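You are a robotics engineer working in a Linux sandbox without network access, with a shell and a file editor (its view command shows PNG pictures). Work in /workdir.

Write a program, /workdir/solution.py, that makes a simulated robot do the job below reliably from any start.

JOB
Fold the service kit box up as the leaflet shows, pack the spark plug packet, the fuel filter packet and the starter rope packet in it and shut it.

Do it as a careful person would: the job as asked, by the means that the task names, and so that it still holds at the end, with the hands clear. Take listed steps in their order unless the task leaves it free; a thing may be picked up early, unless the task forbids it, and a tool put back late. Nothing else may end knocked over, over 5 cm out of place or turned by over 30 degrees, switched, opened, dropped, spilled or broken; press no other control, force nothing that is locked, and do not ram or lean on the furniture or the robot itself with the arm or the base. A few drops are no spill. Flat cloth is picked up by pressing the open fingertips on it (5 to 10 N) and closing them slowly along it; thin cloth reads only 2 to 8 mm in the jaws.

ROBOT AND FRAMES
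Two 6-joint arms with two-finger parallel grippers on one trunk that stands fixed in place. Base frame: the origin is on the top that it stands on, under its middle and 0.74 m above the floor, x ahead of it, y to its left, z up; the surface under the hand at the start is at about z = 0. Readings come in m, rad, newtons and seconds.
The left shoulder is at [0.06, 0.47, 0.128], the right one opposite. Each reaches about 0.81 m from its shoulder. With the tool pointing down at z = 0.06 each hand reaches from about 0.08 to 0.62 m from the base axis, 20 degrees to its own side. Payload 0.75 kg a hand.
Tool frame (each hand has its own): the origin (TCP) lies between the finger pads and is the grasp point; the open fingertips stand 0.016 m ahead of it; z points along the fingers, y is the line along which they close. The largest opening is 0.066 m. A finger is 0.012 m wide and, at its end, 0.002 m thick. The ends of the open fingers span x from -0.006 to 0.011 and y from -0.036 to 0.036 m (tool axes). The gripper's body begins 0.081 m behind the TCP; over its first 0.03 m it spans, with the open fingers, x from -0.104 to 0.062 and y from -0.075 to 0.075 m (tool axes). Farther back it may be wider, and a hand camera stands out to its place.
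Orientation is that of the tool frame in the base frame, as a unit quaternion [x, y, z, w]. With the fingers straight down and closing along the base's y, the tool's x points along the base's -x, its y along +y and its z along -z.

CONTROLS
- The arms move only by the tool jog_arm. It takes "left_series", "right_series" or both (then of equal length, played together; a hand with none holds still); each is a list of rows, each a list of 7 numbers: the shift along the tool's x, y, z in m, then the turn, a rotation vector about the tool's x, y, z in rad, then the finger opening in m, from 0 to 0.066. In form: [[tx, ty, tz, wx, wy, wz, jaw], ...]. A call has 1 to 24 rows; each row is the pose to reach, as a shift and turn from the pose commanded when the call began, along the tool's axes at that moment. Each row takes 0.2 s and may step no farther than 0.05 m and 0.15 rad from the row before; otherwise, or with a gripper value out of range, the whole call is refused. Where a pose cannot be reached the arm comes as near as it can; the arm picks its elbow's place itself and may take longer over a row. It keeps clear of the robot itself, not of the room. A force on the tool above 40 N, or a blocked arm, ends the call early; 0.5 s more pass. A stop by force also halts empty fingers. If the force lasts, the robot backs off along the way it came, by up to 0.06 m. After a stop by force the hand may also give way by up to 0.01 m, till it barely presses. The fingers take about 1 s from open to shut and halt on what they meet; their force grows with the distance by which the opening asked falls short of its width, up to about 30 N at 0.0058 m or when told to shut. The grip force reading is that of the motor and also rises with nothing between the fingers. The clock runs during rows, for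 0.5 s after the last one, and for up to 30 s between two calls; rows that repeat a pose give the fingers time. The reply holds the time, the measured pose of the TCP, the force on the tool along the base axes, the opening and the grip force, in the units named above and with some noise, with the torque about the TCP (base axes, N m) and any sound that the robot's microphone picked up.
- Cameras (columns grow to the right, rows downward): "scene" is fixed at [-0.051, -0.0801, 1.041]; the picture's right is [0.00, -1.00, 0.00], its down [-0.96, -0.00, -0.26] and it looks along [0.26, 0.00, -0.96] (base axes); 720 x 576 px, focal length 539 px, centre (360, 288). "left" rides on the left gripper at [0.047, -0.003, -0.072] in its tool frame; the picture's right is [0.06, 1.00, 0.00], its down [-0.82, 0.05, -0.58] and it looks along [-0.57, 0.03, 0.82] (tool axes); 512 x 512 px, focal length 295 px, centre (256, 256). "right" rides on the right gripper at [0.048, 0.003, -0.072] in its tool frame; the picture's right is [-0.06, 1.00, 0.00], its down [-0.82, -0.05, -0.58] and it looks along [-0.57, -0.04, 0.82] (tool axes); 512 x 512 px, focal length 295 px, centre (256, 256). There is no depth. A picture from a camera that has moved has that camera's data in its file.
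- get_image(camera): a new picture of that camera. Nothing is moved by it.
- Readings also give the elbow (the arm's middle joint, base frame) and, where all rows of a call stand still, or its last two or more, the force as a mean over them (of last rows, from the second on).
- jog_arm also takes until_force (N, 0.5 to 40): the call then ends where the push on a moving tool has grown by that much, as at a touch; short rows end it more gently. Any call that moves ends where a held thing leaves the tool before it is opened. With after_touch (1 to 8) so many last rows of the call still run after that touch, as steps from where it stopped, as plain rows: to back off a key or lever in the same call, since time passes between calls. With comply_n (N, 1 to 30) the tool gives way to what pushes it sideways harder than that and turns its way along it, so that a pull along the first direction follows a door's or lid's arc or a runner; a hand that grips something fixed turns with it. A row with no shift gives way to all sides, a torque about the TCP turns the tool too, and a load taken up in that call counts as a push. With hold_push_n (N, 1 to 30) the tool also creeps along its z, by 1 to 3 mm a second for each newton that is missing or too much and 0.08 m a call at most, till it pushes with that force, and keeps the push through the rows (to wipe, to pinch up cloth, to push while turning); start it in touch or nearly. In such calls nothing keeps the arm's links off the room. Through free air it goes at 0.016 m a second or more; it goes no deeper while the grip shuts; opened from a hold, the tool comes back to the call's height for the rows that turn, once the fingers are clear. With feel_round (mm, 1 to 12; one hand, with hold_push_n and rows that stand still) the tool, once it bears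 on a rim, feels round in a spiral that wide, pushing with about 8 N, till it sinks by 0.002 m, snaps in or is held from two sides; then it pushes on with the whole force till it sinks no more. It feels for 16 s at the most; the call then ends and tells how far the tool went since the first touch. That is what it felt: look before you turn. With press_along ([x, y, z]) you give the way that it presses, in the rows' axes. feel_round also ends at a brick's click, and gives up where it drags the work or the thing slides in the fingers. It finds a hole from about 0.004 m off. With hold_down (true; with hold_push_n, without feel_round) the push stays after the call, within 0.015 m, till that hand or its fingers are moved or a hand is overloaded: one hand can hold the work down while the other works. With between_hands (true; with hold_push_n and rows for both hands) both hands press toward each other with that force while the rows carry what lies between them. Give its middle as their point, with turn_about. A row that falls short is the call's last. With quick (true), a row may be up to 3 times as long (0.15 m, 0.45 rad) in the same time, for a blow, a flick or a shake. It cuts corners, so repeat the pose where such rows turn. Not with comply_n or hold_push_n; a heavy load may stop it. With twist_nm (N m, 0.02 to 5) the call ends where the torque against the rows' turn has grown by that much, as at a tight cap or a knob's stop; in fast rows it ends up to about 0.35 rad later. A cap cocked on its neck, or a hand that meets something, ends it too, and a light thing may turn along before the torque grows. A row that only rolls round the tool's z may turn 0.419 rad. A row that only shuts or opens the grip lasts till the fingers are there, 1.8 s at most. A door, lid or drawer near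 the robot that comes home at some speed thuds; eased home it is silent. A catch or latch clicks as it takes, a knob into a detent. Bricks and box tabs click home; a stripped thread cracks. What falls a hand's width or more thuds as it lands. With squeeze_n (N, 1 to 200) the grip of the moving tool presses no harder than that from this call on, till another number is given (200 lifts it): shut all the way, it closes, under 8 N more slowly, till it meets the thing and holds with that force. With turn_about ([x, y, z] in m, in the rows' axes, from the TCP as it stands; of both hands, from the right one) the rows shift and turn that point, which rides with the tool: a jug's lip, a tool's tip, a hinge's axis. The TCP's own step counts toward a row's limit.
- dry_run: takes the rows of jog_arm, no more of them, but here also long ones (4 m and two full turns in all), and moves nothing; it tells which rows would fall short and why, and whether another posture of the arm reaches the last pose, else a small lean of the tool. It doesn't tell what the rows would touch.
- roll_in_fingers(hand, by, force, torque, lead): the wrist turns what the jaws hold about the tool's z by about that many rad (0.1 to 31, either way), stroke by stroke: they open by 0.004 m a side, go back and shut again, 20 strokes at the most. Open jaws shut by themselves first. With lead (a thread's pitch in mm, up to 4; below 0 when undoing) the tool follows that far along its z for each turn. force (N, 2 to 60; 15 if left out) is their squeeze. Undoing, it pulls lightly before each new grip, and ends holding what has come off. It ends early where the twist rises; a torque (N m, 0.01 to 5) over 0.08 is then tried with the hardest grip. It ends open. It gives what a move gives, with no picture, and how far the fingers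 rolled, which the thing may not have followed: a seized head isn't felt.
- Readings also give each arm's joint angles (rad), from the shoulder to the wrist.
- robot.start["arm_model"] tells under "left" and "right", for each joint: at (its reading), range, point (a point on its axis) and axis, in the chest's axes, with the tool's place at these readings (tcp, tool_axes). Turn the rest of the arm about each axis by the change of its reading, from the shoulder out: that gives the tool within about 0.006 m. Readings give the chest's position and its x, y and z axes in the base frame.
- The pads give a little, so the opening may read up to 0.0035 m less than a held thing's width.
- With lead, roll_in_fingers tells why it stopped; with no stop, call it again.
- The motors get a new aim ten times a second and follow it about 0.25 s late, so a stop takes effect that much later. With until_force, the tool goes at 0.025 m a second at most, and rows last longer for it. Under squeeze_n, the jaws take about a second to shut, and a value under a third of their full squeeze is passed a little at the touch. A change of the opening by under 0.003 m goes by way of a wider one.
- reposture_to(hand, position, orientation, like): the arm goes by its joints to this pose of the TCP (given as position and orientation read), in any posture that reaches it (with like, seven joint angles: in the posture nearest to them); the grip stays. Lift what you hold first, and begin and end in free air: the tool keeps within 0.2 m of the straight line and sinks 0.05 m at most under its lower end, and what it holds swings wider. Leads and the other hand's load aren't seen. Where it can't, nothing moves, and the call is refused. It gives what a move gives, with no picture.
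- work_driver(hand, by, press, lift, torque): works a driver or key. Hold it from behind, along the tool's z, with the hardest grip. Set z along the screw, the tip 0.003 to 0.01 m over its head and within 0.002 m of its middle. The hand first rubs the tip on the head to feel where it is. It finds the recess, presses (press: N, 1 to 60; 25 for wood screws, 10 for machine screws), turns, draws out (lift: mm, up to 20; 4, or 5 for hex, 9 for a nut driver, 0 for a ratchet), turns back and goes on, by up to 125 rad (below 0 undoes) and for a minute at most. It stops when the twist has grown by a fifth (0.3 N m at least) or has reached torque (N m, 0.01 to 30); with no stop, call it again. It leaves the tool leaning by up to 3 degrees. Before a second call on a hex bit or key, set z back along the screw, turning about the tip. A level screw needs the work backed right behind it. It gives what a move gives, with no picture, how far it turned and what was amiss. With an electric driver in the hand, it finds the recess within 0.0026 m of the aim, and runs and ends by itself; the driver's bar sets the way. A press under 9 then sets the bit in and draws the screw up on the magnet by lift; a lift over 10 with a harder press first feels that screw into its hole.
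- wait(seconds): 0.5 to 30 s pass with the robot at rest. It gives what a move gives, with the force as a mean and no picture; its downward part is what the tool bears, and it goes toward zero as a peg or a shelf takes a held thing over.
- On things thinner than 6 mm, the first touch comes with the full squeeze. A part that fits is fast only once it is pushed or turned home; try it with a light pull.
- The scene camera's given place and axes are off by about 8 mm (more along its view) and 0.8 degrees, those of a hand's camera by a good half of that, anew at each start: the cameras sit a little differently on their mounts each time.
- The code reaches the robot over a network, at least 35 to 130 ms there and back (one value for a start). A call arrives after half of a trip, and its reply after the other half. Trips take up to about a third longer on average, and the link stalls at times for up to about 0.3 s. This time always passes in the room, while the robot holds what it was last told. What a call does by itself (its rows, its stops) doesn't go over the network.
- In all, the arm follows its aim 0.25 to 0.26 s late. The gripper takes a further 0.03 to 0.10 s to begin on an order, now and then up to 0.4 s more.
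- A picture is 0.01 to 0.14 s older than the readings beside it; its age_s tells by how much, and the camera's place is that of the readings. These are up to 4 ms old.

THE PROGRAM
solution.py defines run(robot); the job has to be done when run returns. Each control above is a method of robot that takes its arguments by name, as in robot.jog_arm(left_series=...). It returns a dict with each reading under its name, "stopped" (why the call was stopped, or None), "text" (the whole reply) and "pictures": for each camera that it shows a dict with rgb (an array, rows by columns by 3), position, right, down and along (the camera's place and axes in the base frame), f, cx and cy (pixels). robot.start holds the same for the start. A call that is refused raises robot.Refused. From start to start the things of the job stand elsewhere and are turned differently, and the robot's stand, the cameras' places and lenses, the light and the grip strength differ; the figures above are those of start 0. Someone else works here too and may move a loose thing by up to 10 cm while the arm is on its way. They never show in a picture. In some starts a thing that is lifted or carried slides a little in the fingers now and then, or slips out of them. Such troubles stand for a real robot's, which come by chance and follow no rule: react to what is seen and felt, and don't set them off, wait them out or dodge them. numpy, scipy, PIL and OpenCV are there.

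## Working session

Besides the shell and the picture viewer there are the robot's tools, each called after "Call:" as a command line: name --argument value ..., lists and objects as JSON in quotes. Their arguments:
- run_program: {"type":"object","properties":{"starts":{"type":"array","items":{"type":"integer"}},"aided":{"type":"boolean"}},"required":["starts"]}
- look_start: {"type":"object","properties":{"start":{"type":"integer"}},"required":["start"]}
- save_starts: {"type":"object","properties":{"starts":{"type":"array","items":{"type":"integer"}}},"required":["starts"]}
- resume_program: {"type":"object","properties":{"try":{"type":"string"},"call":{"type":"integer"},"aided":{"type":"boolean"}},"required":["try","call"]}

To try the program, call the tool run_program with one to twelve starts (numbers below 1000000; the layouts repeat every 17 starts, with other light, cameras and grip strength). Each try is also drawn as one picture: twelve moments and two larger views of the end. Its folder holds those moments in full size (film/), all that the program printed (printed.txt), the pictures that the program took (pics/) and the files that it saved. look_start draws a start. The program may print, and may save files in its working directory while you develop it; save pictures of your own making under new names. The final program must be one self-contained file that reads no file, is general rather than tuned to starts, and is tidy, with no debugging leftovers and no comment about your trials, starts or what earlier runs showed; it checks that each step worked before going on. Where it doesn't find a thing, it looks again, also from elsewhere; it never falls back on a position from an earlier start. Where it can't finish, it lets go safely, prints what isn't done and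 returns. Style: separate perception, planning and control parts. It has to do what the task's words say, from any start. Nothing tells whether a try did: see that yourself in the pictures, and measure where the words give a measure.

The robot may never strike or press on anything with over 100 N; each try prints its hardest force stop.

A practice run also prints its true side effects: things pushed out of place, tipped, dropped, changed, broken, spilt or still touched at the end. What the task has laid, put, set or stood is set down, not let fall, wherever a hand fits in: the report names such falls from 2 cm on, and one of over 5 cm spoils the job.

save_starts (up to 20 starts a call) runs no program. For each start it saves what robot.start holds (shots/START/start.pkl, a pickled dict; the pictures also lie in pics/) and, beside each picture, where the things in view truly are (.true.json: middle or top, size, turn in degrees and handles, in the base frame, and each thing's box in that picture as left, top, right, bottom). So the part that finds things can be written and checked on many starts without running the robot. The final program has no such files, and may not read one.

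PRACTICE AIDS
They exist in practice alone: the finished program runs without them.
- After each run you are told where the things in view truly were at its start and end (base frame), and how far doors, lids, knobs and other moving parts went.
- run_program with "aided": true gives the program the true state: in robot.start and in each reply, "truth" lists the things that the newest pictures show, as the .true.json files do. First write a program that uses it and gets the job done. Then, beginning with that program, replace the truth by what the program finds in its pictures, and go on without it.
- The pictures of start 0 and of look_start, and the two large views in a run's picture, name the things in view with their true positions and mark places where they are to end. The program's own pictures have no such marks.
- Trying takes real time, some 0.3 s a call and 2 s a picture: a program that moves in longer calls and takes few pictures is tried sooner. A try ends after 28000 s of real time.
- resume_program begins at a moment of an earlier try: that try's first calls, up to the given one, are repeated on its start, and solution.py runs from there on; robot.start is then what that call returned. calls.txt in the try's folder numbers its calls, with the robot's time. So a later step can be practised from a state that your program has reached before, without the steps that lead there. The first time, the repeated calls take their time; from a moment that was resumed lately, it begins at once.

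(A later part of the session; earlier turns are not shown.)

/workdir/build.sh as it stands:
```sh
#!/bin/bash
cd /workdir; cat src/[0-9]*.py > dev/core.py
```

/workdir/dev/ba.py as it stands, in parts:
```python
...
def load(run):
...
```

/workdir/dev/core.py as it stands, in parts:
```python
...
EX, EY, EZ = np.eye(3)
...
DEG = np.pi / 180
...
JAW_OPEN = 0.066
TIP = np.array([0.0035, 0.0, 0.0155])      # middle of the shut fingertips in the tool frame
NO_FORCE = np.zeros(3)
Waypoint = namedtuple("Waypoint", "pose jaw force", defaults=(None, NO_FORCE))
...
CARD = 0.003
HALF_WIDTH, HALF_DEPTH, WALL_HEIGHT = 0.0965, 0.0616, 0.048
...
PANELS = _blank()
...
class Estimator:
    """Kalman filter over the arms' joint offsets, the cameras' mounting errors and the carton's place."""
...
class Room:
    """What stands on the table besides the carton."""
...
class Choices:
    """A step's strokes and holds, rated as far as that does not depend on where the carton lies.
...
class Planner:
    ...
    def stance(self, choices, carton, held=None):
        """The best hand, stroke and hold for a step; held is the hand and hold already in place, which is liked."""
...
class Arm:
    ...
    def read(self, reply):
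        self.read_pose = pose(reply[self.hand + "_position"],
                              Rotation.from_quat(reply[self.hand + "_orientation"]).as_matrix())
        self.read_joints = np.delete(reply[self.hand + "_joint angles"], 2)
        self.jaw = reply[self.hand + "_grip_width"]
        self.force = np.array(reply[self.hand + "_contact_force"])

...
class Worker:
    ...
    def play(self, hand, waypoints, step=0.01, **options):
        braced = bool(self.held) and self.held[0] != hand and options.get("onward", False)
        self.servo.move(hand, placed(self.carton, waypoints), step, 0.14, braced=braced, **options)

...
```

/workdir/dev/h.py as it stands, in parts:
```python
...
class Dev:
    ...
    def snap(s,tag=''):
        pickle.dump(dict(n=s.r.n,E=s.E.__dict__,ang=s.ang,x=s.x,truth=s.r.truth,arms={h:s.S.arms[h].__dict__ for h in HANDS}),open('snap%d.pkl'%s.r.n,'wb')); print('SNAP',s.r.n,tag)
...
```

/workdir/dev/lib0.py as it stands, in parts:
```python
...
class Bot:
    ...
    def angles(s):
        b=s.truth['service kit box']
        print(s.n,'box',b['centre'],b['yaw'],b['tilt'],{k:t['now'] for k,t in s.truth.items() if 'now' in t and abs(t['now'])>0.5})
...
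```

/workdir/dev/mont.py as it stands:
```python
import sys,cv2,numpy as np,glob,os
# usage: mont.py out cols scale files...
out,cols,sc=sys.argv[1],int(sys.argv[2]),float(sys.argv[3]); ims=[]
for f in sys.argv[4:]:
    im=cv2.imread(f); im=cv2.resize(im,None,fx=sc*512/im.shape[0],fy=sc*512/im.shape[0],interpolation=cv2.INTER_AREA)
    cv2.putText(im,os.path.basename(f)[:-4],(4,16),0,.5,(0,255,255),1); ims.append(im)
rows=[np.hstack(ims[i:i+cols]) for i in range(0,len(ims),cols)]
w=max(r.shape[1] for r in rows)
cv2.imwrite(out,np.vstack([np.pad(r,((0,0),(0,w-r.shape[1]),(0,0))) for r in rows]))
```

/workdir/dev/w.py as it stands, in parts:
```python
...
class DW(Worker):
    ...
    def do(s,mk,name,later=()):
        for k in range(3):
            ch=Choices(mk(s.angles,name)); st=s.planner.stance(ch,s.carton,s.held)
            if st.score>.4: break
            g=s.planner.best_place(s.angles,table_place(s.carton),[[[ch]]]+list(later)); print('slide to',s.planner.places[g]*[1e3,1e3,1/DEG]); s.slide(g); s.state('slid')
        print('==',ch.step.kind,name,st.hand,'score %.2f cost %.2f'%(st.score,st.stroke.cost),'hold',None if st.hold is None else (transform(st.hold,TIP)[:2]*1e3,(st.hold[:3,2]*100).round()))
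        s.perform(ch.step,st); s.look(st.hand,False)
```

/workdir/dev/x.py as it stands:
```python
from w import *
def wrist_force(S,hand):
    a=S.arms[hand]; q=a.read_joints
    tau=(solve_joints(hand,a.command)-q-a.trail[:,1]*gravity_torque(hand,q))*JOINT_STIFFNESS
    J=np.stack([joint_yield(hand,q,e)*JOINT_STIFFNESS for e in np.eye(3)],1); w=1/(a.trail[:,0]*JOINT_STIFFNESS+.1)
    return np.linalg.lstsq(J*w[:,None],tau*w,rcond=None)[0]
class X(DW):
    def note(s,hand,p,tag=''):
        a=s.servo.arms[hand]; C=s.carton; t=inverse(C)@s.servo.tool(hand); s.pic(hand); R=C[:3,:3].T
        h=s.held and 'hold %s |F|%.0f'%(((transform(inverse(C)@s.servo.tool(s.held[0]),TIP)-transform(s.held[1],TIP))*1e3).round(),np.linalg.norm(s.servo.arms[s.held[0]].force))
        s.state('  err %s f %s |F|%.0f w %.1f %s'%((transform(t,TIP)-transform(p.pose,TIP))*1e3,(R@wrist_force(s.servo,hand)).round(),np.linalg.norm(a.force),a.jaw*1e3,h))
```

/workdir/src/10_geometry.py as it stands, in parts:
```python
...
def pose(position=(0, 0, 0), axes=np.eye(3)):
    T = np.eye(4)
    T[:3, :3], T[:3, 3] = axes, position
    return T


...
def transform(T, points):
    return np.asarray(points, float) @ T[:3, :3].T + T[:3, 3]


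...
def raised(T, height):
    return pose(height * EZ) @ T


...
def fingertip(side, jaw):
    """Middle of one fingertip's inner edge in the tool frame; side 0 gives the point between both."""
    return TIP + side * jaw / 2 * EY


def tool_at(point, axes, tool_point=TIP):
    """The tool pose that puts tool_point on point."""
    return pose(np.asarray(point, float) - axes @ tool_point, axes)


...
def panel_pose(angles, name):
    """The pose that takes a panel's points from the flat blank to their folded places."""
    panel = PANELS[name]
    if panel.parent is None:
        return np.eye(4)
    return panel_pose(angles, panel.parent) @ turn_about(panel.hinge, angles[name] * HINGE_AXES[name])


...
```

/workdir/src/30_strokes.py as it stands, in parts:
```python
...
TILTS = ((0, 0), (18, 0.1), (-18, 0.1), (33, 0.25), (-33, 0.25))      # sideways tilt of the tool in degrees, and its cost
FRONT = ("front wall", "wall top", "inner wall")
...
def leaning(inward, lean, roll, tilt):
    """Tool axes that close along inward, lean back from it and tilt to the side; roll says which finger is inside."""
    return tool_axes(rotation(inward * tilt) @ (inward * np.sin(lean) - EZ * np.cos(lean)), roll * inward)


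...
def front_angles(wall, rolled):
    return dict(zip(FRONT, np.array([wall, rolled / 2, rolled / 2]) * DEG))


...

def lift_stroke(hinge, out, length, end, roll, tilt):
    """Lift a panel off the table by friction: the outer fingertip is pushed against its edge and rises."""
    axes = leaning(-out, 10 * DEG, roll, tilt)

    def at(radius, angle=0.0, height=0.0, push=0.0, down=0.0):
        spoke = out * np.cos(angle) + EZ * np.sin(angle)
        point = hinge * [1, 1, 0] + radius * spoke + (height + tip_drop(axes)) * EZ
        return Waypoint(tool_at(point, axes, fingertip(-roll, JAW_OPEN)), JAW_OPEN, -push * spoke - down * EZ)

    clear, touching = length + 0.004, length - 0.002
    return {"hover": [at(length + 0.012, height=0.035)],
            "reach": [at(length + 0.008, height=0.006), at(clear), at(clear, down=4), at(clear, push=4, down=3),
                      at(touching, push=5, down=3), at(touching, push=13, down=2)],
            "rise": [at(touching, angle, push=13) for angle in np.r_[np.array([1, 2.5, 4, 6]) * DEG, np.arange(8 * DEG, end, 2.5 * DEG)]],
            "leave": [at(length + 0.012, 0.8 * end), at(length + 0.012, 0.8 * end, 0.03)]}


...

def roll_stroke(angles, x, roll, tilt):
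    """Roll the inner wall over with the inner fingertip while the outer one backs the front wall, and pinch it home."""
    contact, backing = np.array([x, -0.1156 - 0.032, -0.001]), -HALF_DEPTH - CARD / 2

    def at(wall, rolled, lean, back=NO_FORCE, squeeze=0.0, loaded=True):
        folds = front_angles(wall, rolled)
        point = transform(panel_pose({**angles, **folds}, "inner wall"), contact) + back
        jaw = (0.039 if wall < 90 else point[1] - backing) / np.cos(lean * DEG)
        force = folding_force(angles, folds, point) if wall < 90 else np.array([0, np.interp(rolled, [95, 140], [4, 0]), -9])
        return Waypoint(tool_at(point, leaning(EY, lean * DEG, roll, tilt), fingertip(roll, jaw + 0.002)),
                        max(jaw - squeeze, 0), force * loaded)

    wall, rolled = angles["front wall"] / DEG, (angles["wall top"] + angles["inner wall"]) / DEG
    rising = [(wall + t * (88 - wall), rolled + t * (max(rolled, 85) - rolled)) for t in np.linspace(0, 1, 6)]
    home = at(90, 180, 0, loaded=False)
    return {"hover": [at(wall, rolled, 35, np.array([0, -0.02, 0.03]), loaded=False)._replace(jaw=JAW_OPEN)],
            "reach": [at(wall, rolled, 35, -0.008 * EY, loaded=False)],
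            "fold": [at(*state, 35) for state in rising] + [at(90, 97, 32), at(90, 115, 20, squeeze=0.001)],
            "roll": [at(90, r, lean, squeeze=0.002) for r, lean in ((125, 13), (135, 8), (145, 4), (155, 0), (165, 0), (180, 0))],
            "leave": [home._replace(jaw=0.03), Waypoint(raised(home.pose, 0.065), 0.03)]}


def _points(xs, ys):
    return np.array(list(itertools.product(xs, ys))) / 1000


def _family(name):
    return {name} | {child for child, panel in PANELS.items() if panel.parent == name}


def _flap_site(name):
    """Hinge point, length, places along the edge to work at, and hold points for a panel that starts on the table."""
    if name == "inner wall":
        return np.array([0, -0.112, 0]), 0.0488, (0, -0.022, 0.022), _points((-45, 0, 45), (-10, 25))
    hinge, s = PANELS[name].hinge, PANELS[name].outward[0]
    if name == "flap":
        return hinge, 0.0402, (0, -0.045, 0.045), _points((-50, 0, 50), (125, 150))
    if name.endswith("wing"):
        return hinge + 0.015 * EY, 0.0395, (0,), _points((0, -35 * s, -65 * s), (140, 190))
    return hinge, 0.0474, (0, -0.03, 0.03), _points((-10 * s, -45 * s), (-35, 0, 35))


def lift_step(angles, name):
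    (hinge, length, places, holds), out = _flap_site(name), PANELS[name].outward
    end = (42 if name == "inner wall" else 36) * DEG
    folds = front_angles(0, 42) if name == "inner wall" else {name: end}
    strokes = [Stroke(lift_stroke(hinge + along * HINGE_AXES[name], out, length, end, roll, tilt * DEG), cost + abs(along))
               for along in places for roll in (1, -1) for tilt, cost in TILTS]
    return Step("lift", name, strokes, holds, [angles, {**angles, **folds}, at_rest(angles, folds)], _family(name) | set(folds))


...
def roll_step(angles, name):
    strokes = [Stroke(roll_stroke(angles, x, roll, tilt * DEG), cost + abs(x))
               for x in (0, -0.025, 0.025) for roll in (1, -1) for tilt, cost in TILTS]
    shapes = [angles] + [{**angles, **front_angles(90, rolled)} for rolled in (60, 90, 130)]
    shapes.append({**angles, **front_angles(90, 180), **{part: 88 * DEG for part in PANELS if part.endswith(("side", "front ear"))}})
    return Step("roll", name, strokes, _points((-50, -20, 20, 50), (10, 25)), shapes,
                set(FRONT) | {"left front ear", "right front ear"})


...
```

```bash
cd /workdir && python3 - <<'EOF'
p='/workdir/src/30_strokes.py'; s=open(p).read()
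a=s.index('def roll_stroke('); b=s.index('def _points(')
s=s[:a]+'''def roll_stroke(angles, x, roll, tilt):
    """Raise the front wall with the outer finger, roll the creased inner wall down with the inner one, and pinch it home."""
    start, backing = angles["wall top"] + angles["inner wall"], -HALF_DEPTH - CARD / 2

    def at(outer_tip, lean, jaw, force=NO_FORCE, squeeze=0.0):
        return Waypoint(tool_at(outer_tip, leaning(EY, lean, roll, tilt), fingertip(-roll, jaw)), max(jaw - squeeze, 0), np.array(force))

    def on_inner_wall(fold):
        return transform(panel_pose({**angles, **front_angles(90, fold / DEG)}, "inner wall"), [x, -0.1156 - 0.032, 0])

    def rolling(fold):
        tip, lean = on_inner_wall(fold), np.interp(fold, [start, 155 * DEG], [steepest, 0])
        force = [0, *(np.interp(fold, [start, 115 * DEG, 140 * DEG, 170 * DEG], part) for part in ([8, 7, 4, 0], [0, -8, -7, -2]))]
        return at([x, backing, tip[2] - (tip[1] - backing) * np.tan(lean)], lean, (tip[1] - backing) / np.cos(lean), force, 0.002)

    def raising(wall, away=0.0):
        T = panel_pose({**angles, "front wall": wall}, "front wall")
        return at(transform(T, [x, -HALF_DEPTH - grip, -away]), steepest, JAW_OPEN, T[:3, 2] * np.interp(wall - rest, [0, 0.6], [0, 8]))

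    first, rest, grip = on_inner_wall(start), angles["front wall"], 0.034
    steepest = max(np.arctan2(first[2] - grip, first[1] - backing), 30 * DEG)
    near, home = raising(rest, 0.007), rolling(np.pi)._replace(force=NO_FORCE)
    return {"hover": [near._replace(pose=near.pose @ pose(-0.05 * EZ) @ pose(-roll * 0.008 * EY))],
            "reach": [near._replace(pose=near.pose @ pose(-0.015 * EZ) @ pose(-roll * 0.005 * EY)), near],
            "raise": [raising(wall) for wall in np.linspace(rest, 89 * DEG, 8)],
            "roll": [rolling(fold) for fold in np.linspace(start, np.pi, 12)],
            "leave": [home._replace(jaw=0.03), Waypoint(raised(home.pose, 0.065), 0.03)]}


'''+s[b:]
s=s.replace('''def lift_stroke(hinge, out, length, end, roll, tilt):
    """Lift a panel off the table by friction: the outer fingertip is pushed against its edge and rises."""
    axes = leaning(-out, 10 * DEG, roll, tilt)
''','''def lift_stroke(hinge, out, length, end, lean, roll, tilt):
    """Lift a panel off the table by friction: the outer fingertip is pushed against its edge and rises."""
    axes = leaning(-out, lean, roll, tilt)
''')
s=s.replace('''    return {"hover": [at(length + 0.012, height=0.035)],
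            "reach": [at(length + 0.008, height=0.006),''','''    return {"hover": [at(length + 0.008 + 0.035 * np.tan(lean), height=0.035)],
            "reach": [at(length + 0.007 + 0.006 * np.tan(lean), height=0.006),''')
s=s.replace('''    hinge, s = PANELS[name].hinge, PANELS[name].outward[0]
''','''    hinge, s = PANELS[name].hinge, PANELS[name].outward[0]
    if name == "front wall":
        return hinge, 0.0555, (0, -0.015, 0.015), _points((-45, 0, 45), (-10, 25))
''')
s=s.replace('''    end = (42 if name == "inner wall" else 36) * DEG
''','''    end, lean = np.array({"inner wall": (42, 10), "front wall": (65, 30)}.get(name, (36, 10))) * DEG
''').replace("length, end, roll, tilt * DEG), cost + abs(along))","length, end, lean, roll, tilt * DEG), cost + abs(along))")
s=s.replace("_family(name) | set(folds))","_family(name) | set(folds) | set(FRONT) * (name in FRONT))".replace("set(FRONT) * (name in FRONT)","set(FRONT * (name in FRONT))"))
s=s.replace('''               for x in (0, -0.025, 0.025) for roll in (1, -1) for tilt, cost in TILTS]
    shapes = [angles] + [{**angles, **front_angles(90, rolled)} for rolled in (60, 90, 130)]''','''               for x in (0, -0.015, 0.015) for roll in (1, -1) for tilt, cost in TILTS]
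    shapes = [angles] + [{**angles, "front wall": wall * DEG} for wall in (60, 90)] + [{**angles, **front_angles(90, 120)}]''')
open(p,'w').write(s)
EOF
./build.sh; cat > solution.py <<'EOF'
import sys; sys.path.insert(0,'/workdir/dev')
from x import *
class Y(X):
    def _roll(s,hand,legs):
        s.snap('hover')
        s.play(hand, legs["reach"]); s.note(hand,legs['reach'][-1])
        s.play(hand, legs["raise"],0.006,onward=True); s.note(hand,legs['raise'][-1]); L=legs['roll']
        for a,b in ((0,1),(1,4),(4,6),(6,8),(8,10),(10,12)):
            s.play(hand,L[a:b],0.004,onward=True); s.note(hand,L[a:b][-1])
        s.servo.grip(hand,0.0); s.note(hand,L[-1]); s.snap('pinched')
        s.play(hand,legs['leave'])
def run(robot):
    d=Y(robot,('039_start4',222))
    d.do(lift_step,'front wall'); d.snap()
    d.do(roll_step,'inner wall'); d.snap()
EOF
cat > /tmp/t.py <<'EOF'
import sys; sys.path.insert(0,'/workdir/dev')
from h import *
st=pickle.load(open('/workdir/runs/039_start4/snap222.pkl','rb'))
E=Estimator(); E.__dict__.update(st['E']); R=Room(); R.__dict__.update(st['room']); P=Planner(R,E)
for f,n,a in ((lift_step,'front wall',{}),(roll_step,'inner wall',{'front wall':.45})):
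    ch=Choices(f({**st['ang'],**a},n)); print(ch.stroke_ratings, ch.pair_ratings.max(1)); s=P.stance(ch,E.carton,st['held']); print(s.score,s.hand)
EOF
python3 /tmp/t.py
```

```text
[ 2.6  3.2  0.7  1.  -0.8  2.6  0.7  3.2 -0.8  1.   2.7  1.5  0.7 -0.3 -1.1  2.6  1.1  3.  -0.5  1.8  2.6  3.   1.1  1.8 -0.5  2.7  0.7  1.4 -1.1 -0.5] [2.5 3.  3.  3.4 3.4 2.5 3.  3.  3.4 3.4 3.2 3.7 2.5 4.1 2.8 3.2 3.7 2.4 4.1 2.8 3.2 2.4 3.7 2.8 4.1 3.2 2.5 3.7 2.8 4.1]
0.9299999999999999 right
[ 1.1  1.7 -0.9  0.4 -2.3  1.1 -0.9  1.7 -2.3  0.4  1.1  0.7 -0.9 -0.5 -2.   1.2 -0.9  1.9 -2.3  0.5  1.2  1.9 -0.9  0.5 -2.3  1.1 -0.9  0.7 -2.  -0.5] [0.4 1.5 1.4 2.  2.  0.4 1.4 1.5 2.  2.  0.5 0.8 1.6 1.3 2.7 1.  0.7 2.2 1.3 2.7 1.  2.2 0.7 2.7 1.3 0.6 1.6 0.8 2.7 1.3]
0.4774878390338843 right
```

Call:
resume_program --try "039_start4" --call 222 --aided true

```text
start 4: the program crashed; ended at 511 s after 37 calls; force stops 1, the hardest at 58 N; side effects: kit box is still touched; kit box front is still touched; kit box inner is still touched; picture: runs/040_start4/film.png
truly, at the start (base frame, m): service kit box middle [0.214, -0.144, 0.002], turned -38.0 degrees; spark plug packet middle [0.087, 0.098, 0.01], turned 172.0 degrees; service kit box inside top [0.215, -0.143, 0.003], turned -38.0 degrees; fuel filter packet middle [0.237, 0.162, 0.01], turned 120.0 degrees; starter rope packet middle [0.677, 0.152, 0.009], turned 20.0 degrees; service kit box right back ear middle [0.36, -0.153, 0.002], turned to 0.0 degrees (shut 90.0, open 0.0); service kit box right side middle [0.308, -0.219, 0.002], turned to 0.0 degrees (shut 90.0, open 0.0); box leaflet middle [0.549, -0.132, 0.133], turned -105.0 degrees; service kit box right lid wing middle [0.404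, -0.081, 0.002], turned to 0.0 degrees (shut 90.0, open 0.0); service kit box lid flap middle [0.363, 0.044, 0.002], turned to 0.0 degrees (shut 90.0, open 0.0); service kit box right front ear middle [0.253, -0.287, 0.002], turned to -0.0 degrees (shut 90.0, open 0.0); service kit box back wall middle [0.267, -0.077, 0.002], turned to -0.0 degrees (shut 90.0, open 0.0); service kit box left lid wing middle [0.232, 0.055, 0.002], turned to 0.0 degrees (shut 90.0, open 0.0); service kit box lid middle [0.316, -0.015, 0.002], turned to -0.0 degrees (shut 90.0, open 0.0); service kit box front wall middle [0.16, -0.211, 0.002], turned to -0.0 degrees (shut 90.0, open 0.0); service kit box wall top middle [0.144, -0.232, 0.002], turned to -0.0 degrees (shut 90.0, open 0.0)
truly, at the end (base frame, m): service kit box middle [0.144, -0.127, 0.002], turned -67.0 degrees; spark plug packet middle [0.087, 0.098, 0.01], turned 172.0 degrees; service kit box inside top [0.145, -0.126, 0.003], turned -67.0 degrees; fuel filter packet middle [0.237, 0.162, 0.01], turned 120.0 degrees; starter rope packet middle [0.677, 0.152, 0.009], turned 20.0 degrees; service kit box inner wall middle [0.109, -0.141, 0.061], turned to 68.5 degrees (shut 90.0, open 0.0); service kit box wall top middle [0.088, -0.15, 0.052], turned to 8.0 degrees (shut 90.0, open 0.0); service kit box front wall middle [0.087, -0.151, 0.025], turned to 90.3 degrees (shut 90.0, open 0.0); service kit box left side middle [0.103, -0.031, 0.024], turned to 71.2 degrees (shut 90.0, open 0.0); service kit box left back ear middle [0.171, -0.029, 0.032], turned to 78.9 degrees (shut 90.0, open 0.0); service kit box left front ear middle [0.068, -0.075, 0.033], turned to 106.8 degrees (shut 90.0, open 0.0); service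 kit box back wall middle [0.222, -0.094, 0.002], turned to 0.1 degrees (shut 90.0, open 0.0); service kit box right side middle [0.184, -0.223, 0.024], turned to 70.7 degrees (shut 90.0, open 0.0); service kit box right back ear middle [0.231, -0.176, 0.032], turned to 83.7 degrees (shut 90.0, open 0.0); service kit box lid middle [0.296, -0.063, 0.002], turned to -0.1 degrees (shut 90.0, open 0.0); service kit box left lid wing middle [0.256, 0.039, 0.002], turned to 0.3 degrees (shut 90.0, open 0.0)
truly, parts that move: service kit box right back ear turns from 90 (shut) to 0 (open) degrees: 0 at the start, 0 to 83.9 on the way, 83.7 at the end; service kit box right side turns from 90 (shut) to 0 (open) degrees: 0 at the start, 0 to 71 on the way, 70.7 at the end; service kit box right lid wing turns from 90 (shut) to 0 (open) degrees: 0 at the start, 0 to 0 on the way, 0 at the end; service kit box lid flap turns from 90 (shut) to 0 (open) degrees: 0 at the start, 0 to 0 on the way, 0 at the end; service kit box right front ear turns from 90 (shut) to 0 (open) degrees: -0 at the start, -0 to 126.9 on the way, 108 at the end; service kit box back wall turns from 90 (shut) to 0 (open) degrees: -0 at the start, -0 to 0.2 on the way, 0.1 at the end; service kit box left lid wing turns from 90 (shut) to 0 (open) degrees: 0 at the start, 0 to 0.3 on the way, 0.3 at the end; service kit box lid turns from 90 (shut) to 0 (open) degrees: -0 at the start, -0.1 to -0 on the way, -0.1 at the end
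4 RS=69 RFE=84 FW=26 WT=12 IW=77 LFE=84 LS=70 LBE=80
SNAP 241 
== roll inner wall right score 0.48 cost 0.01 hold (array([-50.,  10.]), array([ 26., -26., -93.]))
SNAP 252 hover
254   err [-0.1 -0.6 -1.4] f [-1.  5. -6.] |F|7 w 66.0 hold [ 0.  1. -0.] |F|20 box [0.142, -0.127, 0.002] -68.0 0 RBE=84 RS=69 RFE=84 FW=28 WT=12 IW=77 LFE=84 LS=70 LBE=79
256   err [-0.   2.4 -0.4] f [-1.  7. -5.] |F|12 w 66.0 hold [-0.  1. -0.] |F|29 box [0.142, -0.127, 0.002] -68.0 0 RBE=84 RS=71 RFE=111 FW=94 WT=9 IW=63 LFE=110 LS=72 LBE=79
258   err [-1.7  5.8  4.8] f [-3.  5. -9.] |F|12 w 44.0 hold [-1.  1. -0.] |F|28 box [0.143, -0.127, 0.001] -68.0 0 RBE=84 RS=70 RFE=127 FW=99 WT=9 IW=64 LFE=125 LS=70 LBE=79
   [259] STOP stopped in row 3 (right hand): the force on the tool passed its limit at 58 N (the readings are from after the stop); the commanded pose is now the measured one
Traceback (most recent call last):
  File "solution.py", line 15, in run
    d.do(roll_step,'inner wall'); d.snap()
    ~~~~^^^^^^^^^^^^^^^^^^^^^^^^
  File "/workdir/dev/w.py", line 44, in do
    s.perform(ch.step,st); s.look(st.hand,False)
    ~~~~~~~~~^^^^^^^^^^^^
  File "/workdir/dev/core.py", line 1462, in perform
    getattr(self, "_" + step.kind)(hand, legs)
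    ~~~~~~~~~~~~~~~~~~~~~~~~~~~~~~^^^^^^^^^^^^
  File "solution.py", line 9, in _roll
    s.play(hand,L[a:b],0.004,onward=True); s.note(hand,L[a:b][-1])
    ~~~~~~^^^^^^^^^^^^^^^^^^^^^^^^^^^^^^^
  File "/workdir/dev/core.py", line 1424, in play
    self.servo.move(hand, placed(self.carton, waypoints), step, 0.14, braced=braced, **options)
    ~~~~~~~~~~~~~~~^^^^^^^^^^^^^^^^^^^^^^^^^^^^^^^^^^^^^^^^^^^^^^^^^^^^^^^^^^^^^^^^^^^^^^^^^^^^
  File "/workdir/dev/core.py", line 1363, in move
    self.follow(paths, free, onward, **options)
    ~~~~~~~~~~~^^^^^^^^^^^^^^^^^^^^^^^^^^^^^^^^
  File "/workdir/dev/core.py", line 1336, in follow
    self._play(targets, options)
    ~~~~~~~~~~^^^^^^^^^^^^^^^^^^
  File "/workdir/dev/core.py", line 1329, in _play
    raise Trouble("the arm stopped: %s" % (self.reply["stopped"] or "a pose was out of reach"))
core.Trouble: the arm stopped: stopped in row 3 (right hand): the force on the tool passed its limit at 58 N (the readings are from after the stop); the commanded pose is now the measured one
```

```bash
cd /workdir && head -20 runs/040_start4/printed.txt | cut -c1-250; python3 dev/mont.py /tmp/m.png 3 0.9 runs/040_start4/c254_right.png runs/040_start4/c256_right.png runs/040_start4/c258_right.png
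```

```text
== lift front wall right score 0.93 cost 0.01 hold (array([-45., -10.]), array([ 26., -26., -93.]))
236   err [ 0.7 -0.5  1.5] f [ -1.  19. -14.] |F|23 w 66.0 hold [-1. -1.  0.] |F|24 box [0.141, -0.13, 0.002] -69.0 0 RBE=84 RS=69 RFE=84 FW=1 WT=11 IW=77 LFE=84 LS=70 LBE=80
239   err [ 4.2 -0.1 -6.4] f [ 0.  3. -1.] |F|9 w 66.0 hold [-2. -1.  0.] |F|24 box [0.142, -0.129, 0.002] -68.0 0 RBE=84 RS=69 RFE=84 FW=58 WT=11 IW=77 LFE=84 LS=70 LBE=80
241 look box [0.142, -0.129, 0.002] -68.0 0 RBE=84 RS=69 RFE=84 FW=26 WT=12 IW=77 LFE=84 LS=70 LBE=80
SNAP 241 
== roll inner wall right score 0.48 cost 0.01 hold (array([-50.,  10.]), array([ 26., -26., -93.]))
SNAP 252 hover
254   err [-0.1 -0.6 -1.4] f [-1.  5. -6.] |F|7 w 66.0 hold [ 0.  1. -0.] |F|20 box [0.142, -0.127, 0.002] -68.0 0 RBE=84 RS=69 RFE=84 FW=28 WT=12 IW=77 LFE=84 LS=70 LBE=79
256   err [-0.   2.4 -0.4] f [-1.  7. -5.] |F|12 w 66.0 hold [-0.  1. -0.] |F|29 box [0.142, -0.127, 0.002] -68.0 0 RBE=84 RS=71 RFE=111 FW=94 WT=9 IW=63 LFE=110 LS=72 LBE=79
258   err [-1.7  5.8  4.8] f [-3.  5. -9.] |F|12 w 44.0 hold [-1.  1. -0.] |F|28 box [0.143, -0.127, 0.001] -68.0 0 RBE=84 RS=70 RFE=127 FW=99 WT=9 IW=64 LFE=125 LS=70 LBE=79
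   [259] STOP stopped in row 3 (right hand): the force on the tool passed its limit at 58 N (the readings are from after the stop); the commanded pose is now the measured one
Traceback (most recent call last):
  File "solution.py", line 15, in run
    d.do(roll_step,'inner wall'); d.snap()
    ~~~~^^^^^^^^^^^^^^^^^^^^^^^^
  File "/workdir/dev/w.py", line 44, in do
```

View /tmp/m.png

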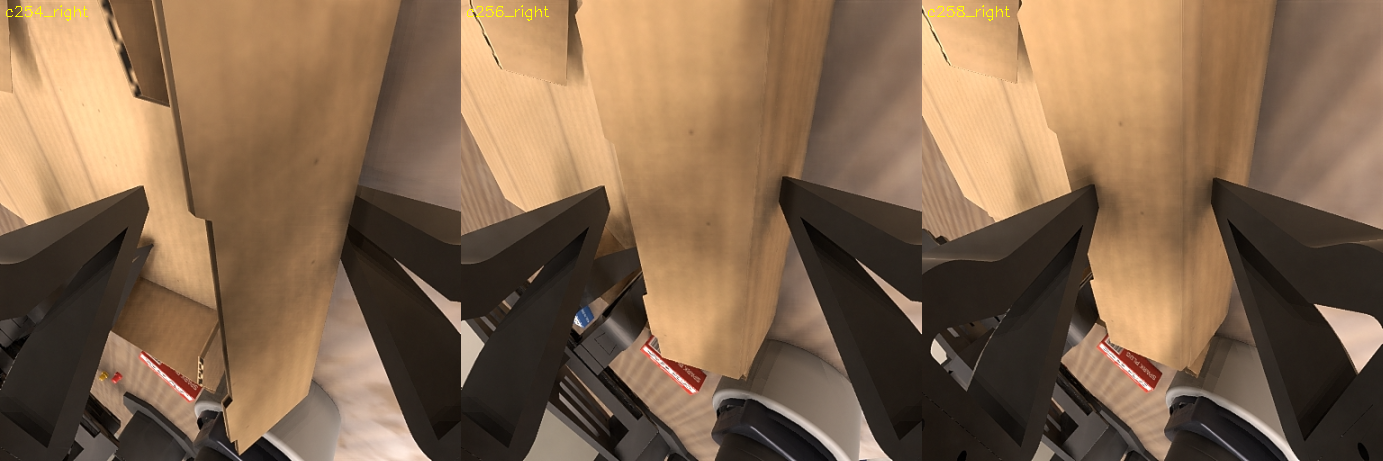

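```bash
cd /workdir
python3 - <<'EOF'
p='/workdir/src/30_strokes.py'; s=open(p).read()
a=s.index('def roll_stroke('); b=s.index('def _points(')
s=s[:a]+'''def roll_stroke(angles, x, roll, tilt):
    """Raise the front wall with the outer finger, roll the creased inner wall down with the inner one, and pinch it home.
    The front wall stays short of square until the inner wall has pressed the ears down and so drawn the sides up."""
    def at(outer_tip, lean, jaw, force=NO_FORCE, squeeze=0.0):
        return Waypoint(tool_at(outer_tip, leaning(EY, lean, roll, tilt), fingertip(-roll, jaw)), max(jaw - squeeze, 0), np.array(force))

    def on_front_wall(wall, height, away=0.0):
        return transform(panel_pose({**angles, "front wall": wall * DEG}, "front wall"), [x, -HALF_DEPTH - height / 1000, -away])

    def rolling(wall, rolled, height, forward, down):
        outer = on_front_wall(wall, height)
        _, across, up = transform(panel_pose({**angles, **front_angles(wall, rolled)}, "inner wall"), [x, -0.1476, 0]) - outer
        return at(outer, np.arctan2(up, across) * (rolled < 160), np.hypot(across, up), [0, forward, -down], 0.002)

    def raising(wall, away=0.0):
        push = np.interp(wall - rest, [0, 30], [0, 5]) * np.array([0, np.sin(wall * DEG), np.cos(wall * DEG)])
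        return at(on_front_wall(wall, 34, away), 38 * DEG, JAW_OPEN, push)

    rest = angles["front wall"] / DEG
    near, home = raising(rest, 0.007), rolling(90, 180, 16, 0, 0)
    return {"hover": [near._replace(pose=near.pose @ pose(-0.05 * EZ - roll * 0.008 * EY))],
            "reach": [near._replace(pose=near.pose @ pose(-0.015 * EZ - roll * 0.005 * EY)), near],
            "raise": [raising(wall) for wall in np.linspace(rest, 68, 6)],
            "roll": [rolling(*state) for state in ((68, 98, 36, 5, 0), (70, 110, 34, 5, 4), (78, 109, 33, 5, 5), (84, 113, 31, 5, 7),
                                                   (86, 129, 26, 4, 8), (87, 148, 20, 3, 6), (88, 167, 17, 1, 3), (90, 180, 16, 0, 2))],
            "leave": [home._replace(jaw=0.03), Waypoint(raised(home.pose, 0.065), 0.03)]}


'''+s[b:]
open(p,'w').write(s)
EOF
./build.sh; cat > solution.py <<'EOF'
import sys; sys.path.insert(0,'/workdir/dev')
from x import *
class Y(X):
    def _roll(s,hand,legs):
        s.snap('hover')
        s.play(hand, legs["reach"]); s.note(hand,legs['reach'][-1])
        s.play(hand, legs["raise"],0.006,onward=True); s.note(hand,legs['raise'][-1]); L=legs['roll']
        for p in L:
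            s.play(hand,[p],0.004,onward=True); s.note(hand,p)
        s.servo.grip(hand,0.0); s.note(hand,L[-1]); s.snap('pinched')
        s.play(hand,legs['leave'])
def run(robot):
    d=Y(robot,('040_start4',252))
    d.do(roll_step,'inner wall'); d.snap()
EOF
cat > /tmp/t.py <<'EOF'
import sys; sys.path.insert(0,'/workdir/dev')
from h import *
st=pickle.load(open('/workdir/runs/040_start4/snap252.pkl','rb'))
E=Estimator(); E.__dict__.update(st['E']); R=Room(); R.__dict__.update(st['room']); P=Planner(R,E)
for f,n,a in ((roll_step,'inner wall',{}),):
    ch=Choices(f({**st['ang'],**a},n)); print(ch.stroke_ratings, ch.pair_ratings.max(1)); s=P.stance(ch,E.carton,st['held']); print(s.score,s.hand)
    for p in s.stroke.legs['roll']: print(transform(p.pose,TIP)*1e3,p.pose[:3,2]*100,p.jaw*1e3)
EOF
python3 /tmp/t.py
```

```text
[ 1.2  1.8 -0.8  0.5 -2.   1.2 -0.7  1.8 -2.   0.5  1.2  0.9 -0.8 -0.4 -2.   1.3 -0.7  2.1 -2.1  0.6  1.3  2.1 -0.7  0.6 -2.1  1.2 -0.8  0.9 -2.  -0.4] [0.6 1.8 1.4 2.5 2.5 0.5 1.6 1.8 2.5 2.5 0.6 1.2 1.7 2.  3.1 1.1 0.9 2.5 2.  3.1 1.1 2.5 0.8 3.1 2.  0.8 2.3 1.1 3.1 2. ]
0.5641231810666383 right
[ 15.  -61.   47.4] [  0.   64.5 -76.4] 38.62727083136119
[ 15.  -58.2  42.9] [  0.   51.9 -85.5] 36.477853515532615
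[ 15.  -52.4  41.9] [  0.   43.1 -90.2] 36.942182295583294
[ 15.  -48.2  38.5] [  0.   33.  -94.4] 36.316907374944336
[ 15.  -48.4  31. ] [  0.   21.9 -97.6] 31.925712809569447
[ 15.  -51.1  23.4] [  0.   15.2 -98.8] 24.49597767353793
[ 15.  -55.2  18.4] [   0.    0. -100.] 15.015678619242617
[ 15.  -58.1  17.5] [   0.    0. -100.] 7.940824915468533
```

Call:
resume_program --try "040_start4" --call 252 --aided true

```text
start 4: the program crashed; ended at 518 s after 17 calls; force stops 1, the hardest at 40 N; side effects: kit box is still touched; kit box front is still touched; kit box inner is still touched; picture: runs/041_start4/film.png
truly, at the start (base frame, m): service kit box middle [0.214, -0.144, 0.002], turned -38.0 degrees; spark plug packet middle [0.087, 0.098, 0.01], turned 172.0 degrees; service kit box inside top [0.215, -0.143, 0.003], turned -38.0 degrees; fuel filter packet middle [0.237, 0.162, 0.01], turned 120.0 degrees; starter rope packet middle [0.677, 0.152, 0.009], turned 20.0 degrees; service kit box right back ear middle [0.36, -0.153, 0.002], turned to 0.0 degrees (shut 90.0, open 0.0); service kit box right side middle [0.308, -0.219, 0.002], turned to 0.0 degrees (shut 90.0, open 0.0); box leaflet middle [0.549, -0.132, 0.133], turned -105.0 degrees; service kit box right lid wing middle [0.404, -0.081, 0.002], turned to 0.0 degrees (shut 90.0, open 0.0); service kit box lid flap middle [0.363, 0.044, 0.002], turned to 0.0 degrees (shut 90.0, open 0.0); service kit box right front ear middle [0.253, -0.287, 0.002], turned to -0.0 degrees (shut 90.0, open 0.0); service kit box back wall middle [0.267, -0.077, 0.002], turned to -0.0 degrees (shut 90.0, open 0.0); service kit box left lid wing middle [0.232, 0.055, 0.002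], turned to 0.0 degrees (shut 90.0, open 0.0); service kit box lid middle [0.316, -0.015, 0.002], turned to -0.0 degrees (shut 90.0, open 0.0); service kit box front wall middle [0.16, -0.211, 0.002], turned to -0.0 degrees (shut 90.0, open 0.0); service kit box wall top middle [0.144, -0.232, 0.002], turned to -0.0 degrees (shut 90.0, open 0.0)
truly, at the end (base frame, m): service kit box middle [0.142, -0.127, 0.002], turned -68.0 degrees; spark plug packet middle [0.087, 0.098, 0.01], turned 172.0 degrees; service kit box inside top [0.143, -0.126, 0.003], turned -68.0 degrees; fuel filter packet middle [0.237, 0.162, 0.01], turned 120.0 degrees; starter rope packet middle [0.677, 0.152, 0.009], turned 20.0 degrees; service kit box inner wall middle [0.109, -0.14, 0.052], turned to 93.5 degrees (shut 90.0, open 0.0); service kit box wall top middle [0.087, -0.149, 0.052], turned to 1.8 degrees (shut 90.0, open 0.0); service kit box front wall middle [0.086, -0.149, 0.025], turned to 92.8 degrees (shut 90.0, open 0.0); service kit box left side middle [0.104, -0.034, 0.025], turned to 82.0 degrees (shut 90.0, open 0.0); service kit box left back ear middle [0.173, -0.034, 0.028], turned to 78.9 degrees (shut 90.0, open 0.0); service kit box back wall middle [0.221, -0.095, 0.002], turned to 0.1 degrees (shut 90.0, open 0.0); service kit box right side middle [0.179, -0.219, 0.025], turned to 82.0 degrees (shut 90.0, open 0.0); service kit box right back ear middle [0.226, -0.172, 0.028], turned to 83.8 degrees (shut 90.0, open 0.0); service kit box lid middle [0.295, -0.065, 0.002], turned to -0.1 degrees (shut 90.0, open 0.0); service kit box left lid wing middle [0.256, 0.038, 0.002], turned to 0.3 degrees (shut 90.0, open 0.0); service kit box right lid wing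 middle [0.339, -0.165, 0.002], turned to 0.2 degrees (shut 90.0, open 0.0)
truly, parts that move: service kit box right back ear turns from 90 (shut) to 0 (open) degrees: 0 at the start, 0 to 83.9 on the way, 83.8 at the end; service kit box right side turns from 90 (shut) to 0 (open) degrees: 0 at the start, 0 to 82 on the way, 82 at the end; service kit box right lid wing turns from 90 (shut) to 0 (open) degrees: 0 at the start, 0 to 0.2 on the way, 0.2 at the end; service kit box lid flap turns from 90 (shut) to 0 (open) degrees: 0 at the start, 0 to 0 on the way, 0 at the end; service kit box right front ear turns from 90 (shut) to 0 (open) degrees: -0 at the start, -0 to 117.3 on the way, 117.3 at the end; service kit box back wall turns from 90 (shut) to 0 (open) degrees: -0 at the start, -0 to 0.2 on the way, 0.1 at the end; service kit box left lid wing turns from 90 (shut) to 0 (open) degrees: 0 at the start, 0 to 0.3 on the way, 0.3 at the end; service kit box lid turns from 90 (shut) to 0 (open) degrees: -0 at the start, -0.1 to -0 on the way, -0.1 at the end
BE=79
262   err [-0.8  8.2  8.4] f [ -0.  -2. -12.] |F|10 w 50.3 hold [ 0.  1. -0.] |F|28 box [0.142, -0.127, 0.001] -68.0 0 RBE=84 RS=71 RFE=92 FW=78 WT=2 IW=84 LFE=92 LS=71 LBE=79
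264   err [-0.9  7.4  8. ] f [ -2.  -1. -12.] |F|11 w 50.0 hold [-0.  1.  0.] |F|26 box [0.142, -0.127, 0.001] -68.0 0 RBE=84 RS=72 RFE=101 FW=83 WT=2 IW=84 LFE=100 LS=72 LBE=79
266   err [-0.7  7.9  9.2] f [ -6.   3. -23.] |F|29 w 49.7 hold [-0.  1. -0.] |F|26 box [0.142, -0.127, 0.001] -68.0 0 RBE=84 RS=74 RFE=110 FW=89 WT=2 IW=85 LFE=109 LS=75 LBE=79
268   err [-1.   9.7 11.1] f [ -6.   1. -23.] |F|34 w 48.2 hold [-0.  1. -0.] |F|24 box [0.142, -0.127, 0.001] -68.0 0 RBE=84 RS=80 RFE=115 FW=92 WT=2 IW=92 LFE=115 LS=80 LBE=79
   [269] STOP stopped in row 2 (right hand): the force on the tool passed its limit at 40 N (the readings are from after the stop); the commanded pose is now the measured one
Traceback (most recent call last):
  File "solution.py", line 14, in run
    d.do(roll_step,'inner wall'); d.snap()
    ~~~~^^^^^^^^^^^^^^^^^^^^^^^^
  File "/workdir/dev/w.py", line 44, in do
    s.perform(ch.step,st); s.look(st.hand,False)
    ~~~~~~~~~^^^^^^^^^^^^
  File "/workdir/dev/core.py", line 1461, in perform
    getattr(self, "_" + step.kind)(hand, legs)
    ~~~~~~~~~~~~~~~~~~~~~~~~~~~~~~^^^^^^^^^^^^
  File "solution.py", line 9, in _roll
    s.play(hand,[p],0.004,onward=True); s.note(hand,p)
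    ~~~~~~^^^^^^^^^^^^^^^^^^^^^^^^^^^^
  File "/workdir/dev/core.py", line 1423, in play
    self.servo.move(hand, placed(self.carton, waypoints), step, 0.14, braced=braced, **options)
    ~~~~~~~~~~~~~~~^^^^^^^^^^^^^^^^^^^^^^^^^^^^^^^^^^^^^^^^^^^^^^^^^^^^^^^^^^^^^^^^^^^^^^^^^^^^
  File "/workdir/dev/core.py", line 1362, in move
    self.follow(paths, free, onward, **options)
    ~~~~~~~~~~~^^^^^^^^^^^^^^^^^^^^^^^^^^^^^^^^
  File "/workdir/dev/core.py", line 1335, in follow
    self._play(targets, options)
    ~~~~~~~~~~^^^^^^^^^^^^^^^^^^
  File "/workdir/dev/core.py", line 1328, in _play
    raise Trouble("the arm stopped: %s" % (self.reply["stopped"] or "a pose was out of reach"))
core.Trouble: the arm stopped: stopped in row 2 (right hand): the force on the tool passed its limit at 40 N (the readings are from after the stop); the commanded pose is now the measured one
```

```bash
cd /workdir && head -8 runs/041_start4/printed.txt | cut -c1-250; python3 dev/mont.py /tmp/m.png 3 0.9 runs/041_start4/c258_right.png runs/041_start4/c26*_right.png
```

```text
== roll inner wall right score 0.56 cost 0.01 hold (array([-50.,  10.]), array([ 26., -26., -93.]))
SNAP 254 hover
256   err [ 0.3  1.2 -1.5] f [-0.  1. -1.] |F|7 w 66.0 hold [ 0.  1. -0.] |F|20 box [0.142, -0.127, 0.002] -68.0 0 RBE=84 RS=69 RFE=84 FW=26 WT=12 IW=77 LFE=84 LS=70 LBE=79
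258   err [ 0.1  2.  -0.7] f [-2.  3.  3.] |F|12 w 66.0 hold [ 0.  1. -0.] |F|25 box [0.142, -0.127, 0.002] -68.0 0 RBE=84 RS=69 RFE=86 FW=71 WT=11 IW=74 LFE=84 LS=70 LBE=79
260   err [-0.8  5.3  5.4] f [ 0.  0. -5.] |F|12 w 50.6 hold [ 0.  1. -0.] |F|28 box [0.142, -0.127, 0.001] -68.0 0 RBE=84 RS=70 RFE=83 FW=72 WT=2 IW=83 LFE=83 LS=71 LBE=79
262   err [-0.8  8.2  8.4] f [ -0.  -2. -12.] |F|10 w 50.3 hold [ 0.  1. -0.] |F|28 box [0.142, -0.127, 0.001] -68.0 0 RBE=84 RS=71 RFE=92 FW=78 WT=2 IW=84 LFE=92 LS=71 LBE=79
264   err [-0.9  7.4  8. ] f [ -2.  -1. -12.] |F|11 w 50.0 hold [-0.  1.  0.] |F|26 box [0.142, -0.127, 0.001] -68.0 0 RBE=84 RS=72 RFE=101 FW=83 WT=2 IW=84 LFE=100 LS=72 LBE=79
266   err [-0.7  7.9  9.2] f [ -6.   3. -23.] |F|29 w 49.7 hold [-0.  1. -0.] |F|26 box [0.142, -0.127, 0.001] -68.0 0 RBE=84 RS=74 RFE=110 FW=89 WT=2 IW=85 LFE=109 LS=75 LBE=79
```

View /tmp/m.png

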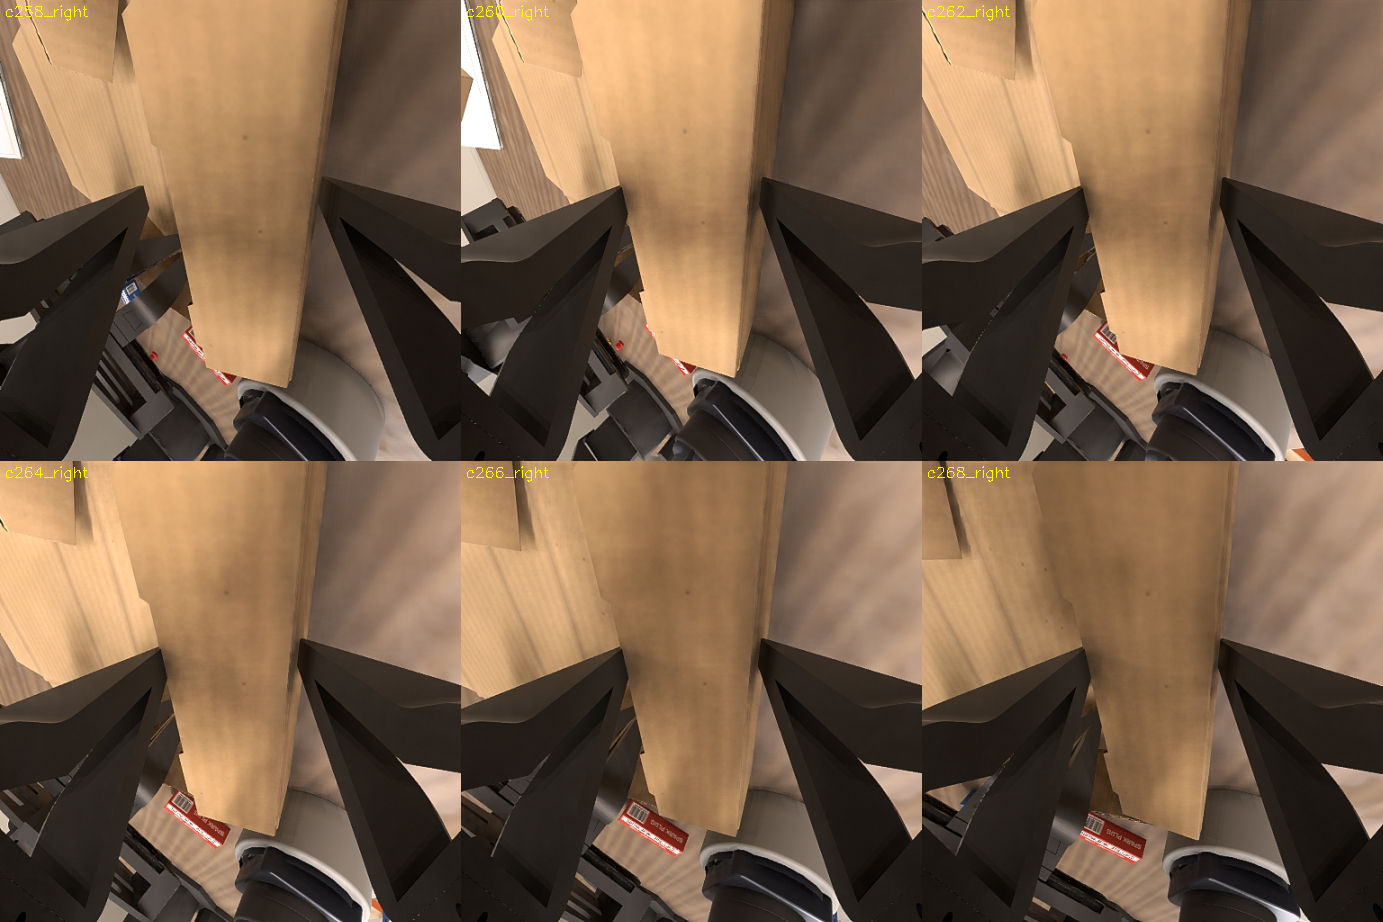

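```bash
cd /workdir && python3 - <<'EOF'
p='/workdir/src/30_strokes.py'; s=open(p).read()
a=s.index('    def rolling(wall, rolled, height'); b=s.index('def _points(')
s=s[:a]+'''    def rolling(wall, rolled, height, forward, down):
        folds = {part: np.interp(rolled, [start, 180], [angles[part], np.pi / 2]) for part in FRONT[1:]}
        outer = on_front_wall(wall, height)
        _, across, up = transform(panel_pose({**angles, **folds, "front wall": wall * DEG}, "inner wall"), [x, -0.1476, 0]) - outer
        return at(outer, np.arctan2(up, across) * (rolled < 160), np.hypot(across, up), [0, forward, -down], 0.002)

    def raising(wall, away=0.0):
        push = np.interp(wall - rest, [0, 30], [0, 4]) * np.array([0, np.sin(wall * DEG), np.cos(wall * DEG)])
        return at(on_front_wall(wall, 44, away), 45 * DEG, JAW_OPEN, push)

    rest, start = angles["front wall"] / DEG, (angles["wall top"] + angles["inner wall"]) / DEG
    near, home = raising(rest, 0.007), rolling(90, 180, 16, 0, 0)
    return {"hover": [near._replace(pose=near.pose @ pose(-0.05 * EZ - roll * 0.008 * EY))],
            "reach": [near._replace(pose=near.pose @ pose(-0.015 * EZ - roll * 0.005 * EY)), near],
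            "raise": [raising(wall) for wall in np.linspace(rest, 72, 6)] + [at(on_front_wall(72, 44), 45 * DEG, 0.04, [0, 4, 1])],
            "roll": [rolling(*state) for state in ((72, 108, 40, 4, 4), (78, 109, 36, 4, 5), (83, 114, 31, 4, 7),
                                                   (85, 130, 26, 4, 8), (87, 148, 20, 3, 6), (88, 167, 17, 1, 3), (90, 180, 16, 0, 2))],
            "leave": [home._replace(jaw=0.03), Waypoint(raised(home.pose, 0.065), 0.03)]}


'''+s[b:]
open(p,'w').write(s)
EOF
./build.sh; python3 /tmp/t.py
```

```text
[ 1.2  1.8 -0.8  0.5 -2.   1.2 -0.7  1.8 -2.   0.5  1.2  0.9 -0.8 -0.4 -2.   1.3 -0.7  2.1 -2.1  0.6  1.3  2.1 -0.7  0.6 -2.1  1.2 -0.8  0.9 -2.  -0.4] [0.6 1.8 1.4 2.6 2.6 0.5 1.6 1.8 2.6 2.6 0.6 1.2 1.7 2.2 3.1 1.1 0.9 2.5 2.  3.1 1.1 2.5 0.8 3.1 2.  0.8 2.3 1.1 3.1 2.2]
0.5641231810666383 right
[ 15.  -59.1  46.8] [  0.   43.1 -90.2] 33.99142899739171
[ 15.  -54.   44.1] [  0.   42.  -90.7] 34.533657225472474
[ 15.  -50.   39.3] [  0.   39.4 -91.9] 34.60910281256854
[ 15.  -49.7  31.8] [  0.  28. -96.] 30.66980307906975
[ 15.  -51.3  24. ] [  0.   20.2 -97.9] 24.154195235476802
[ 15.  -55.2  18.4] [   0.    0. -100.] 14.940729649749867
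[ 15.  -58.1  17.5] [   0.    0. -100.] 7.940824915468533
```

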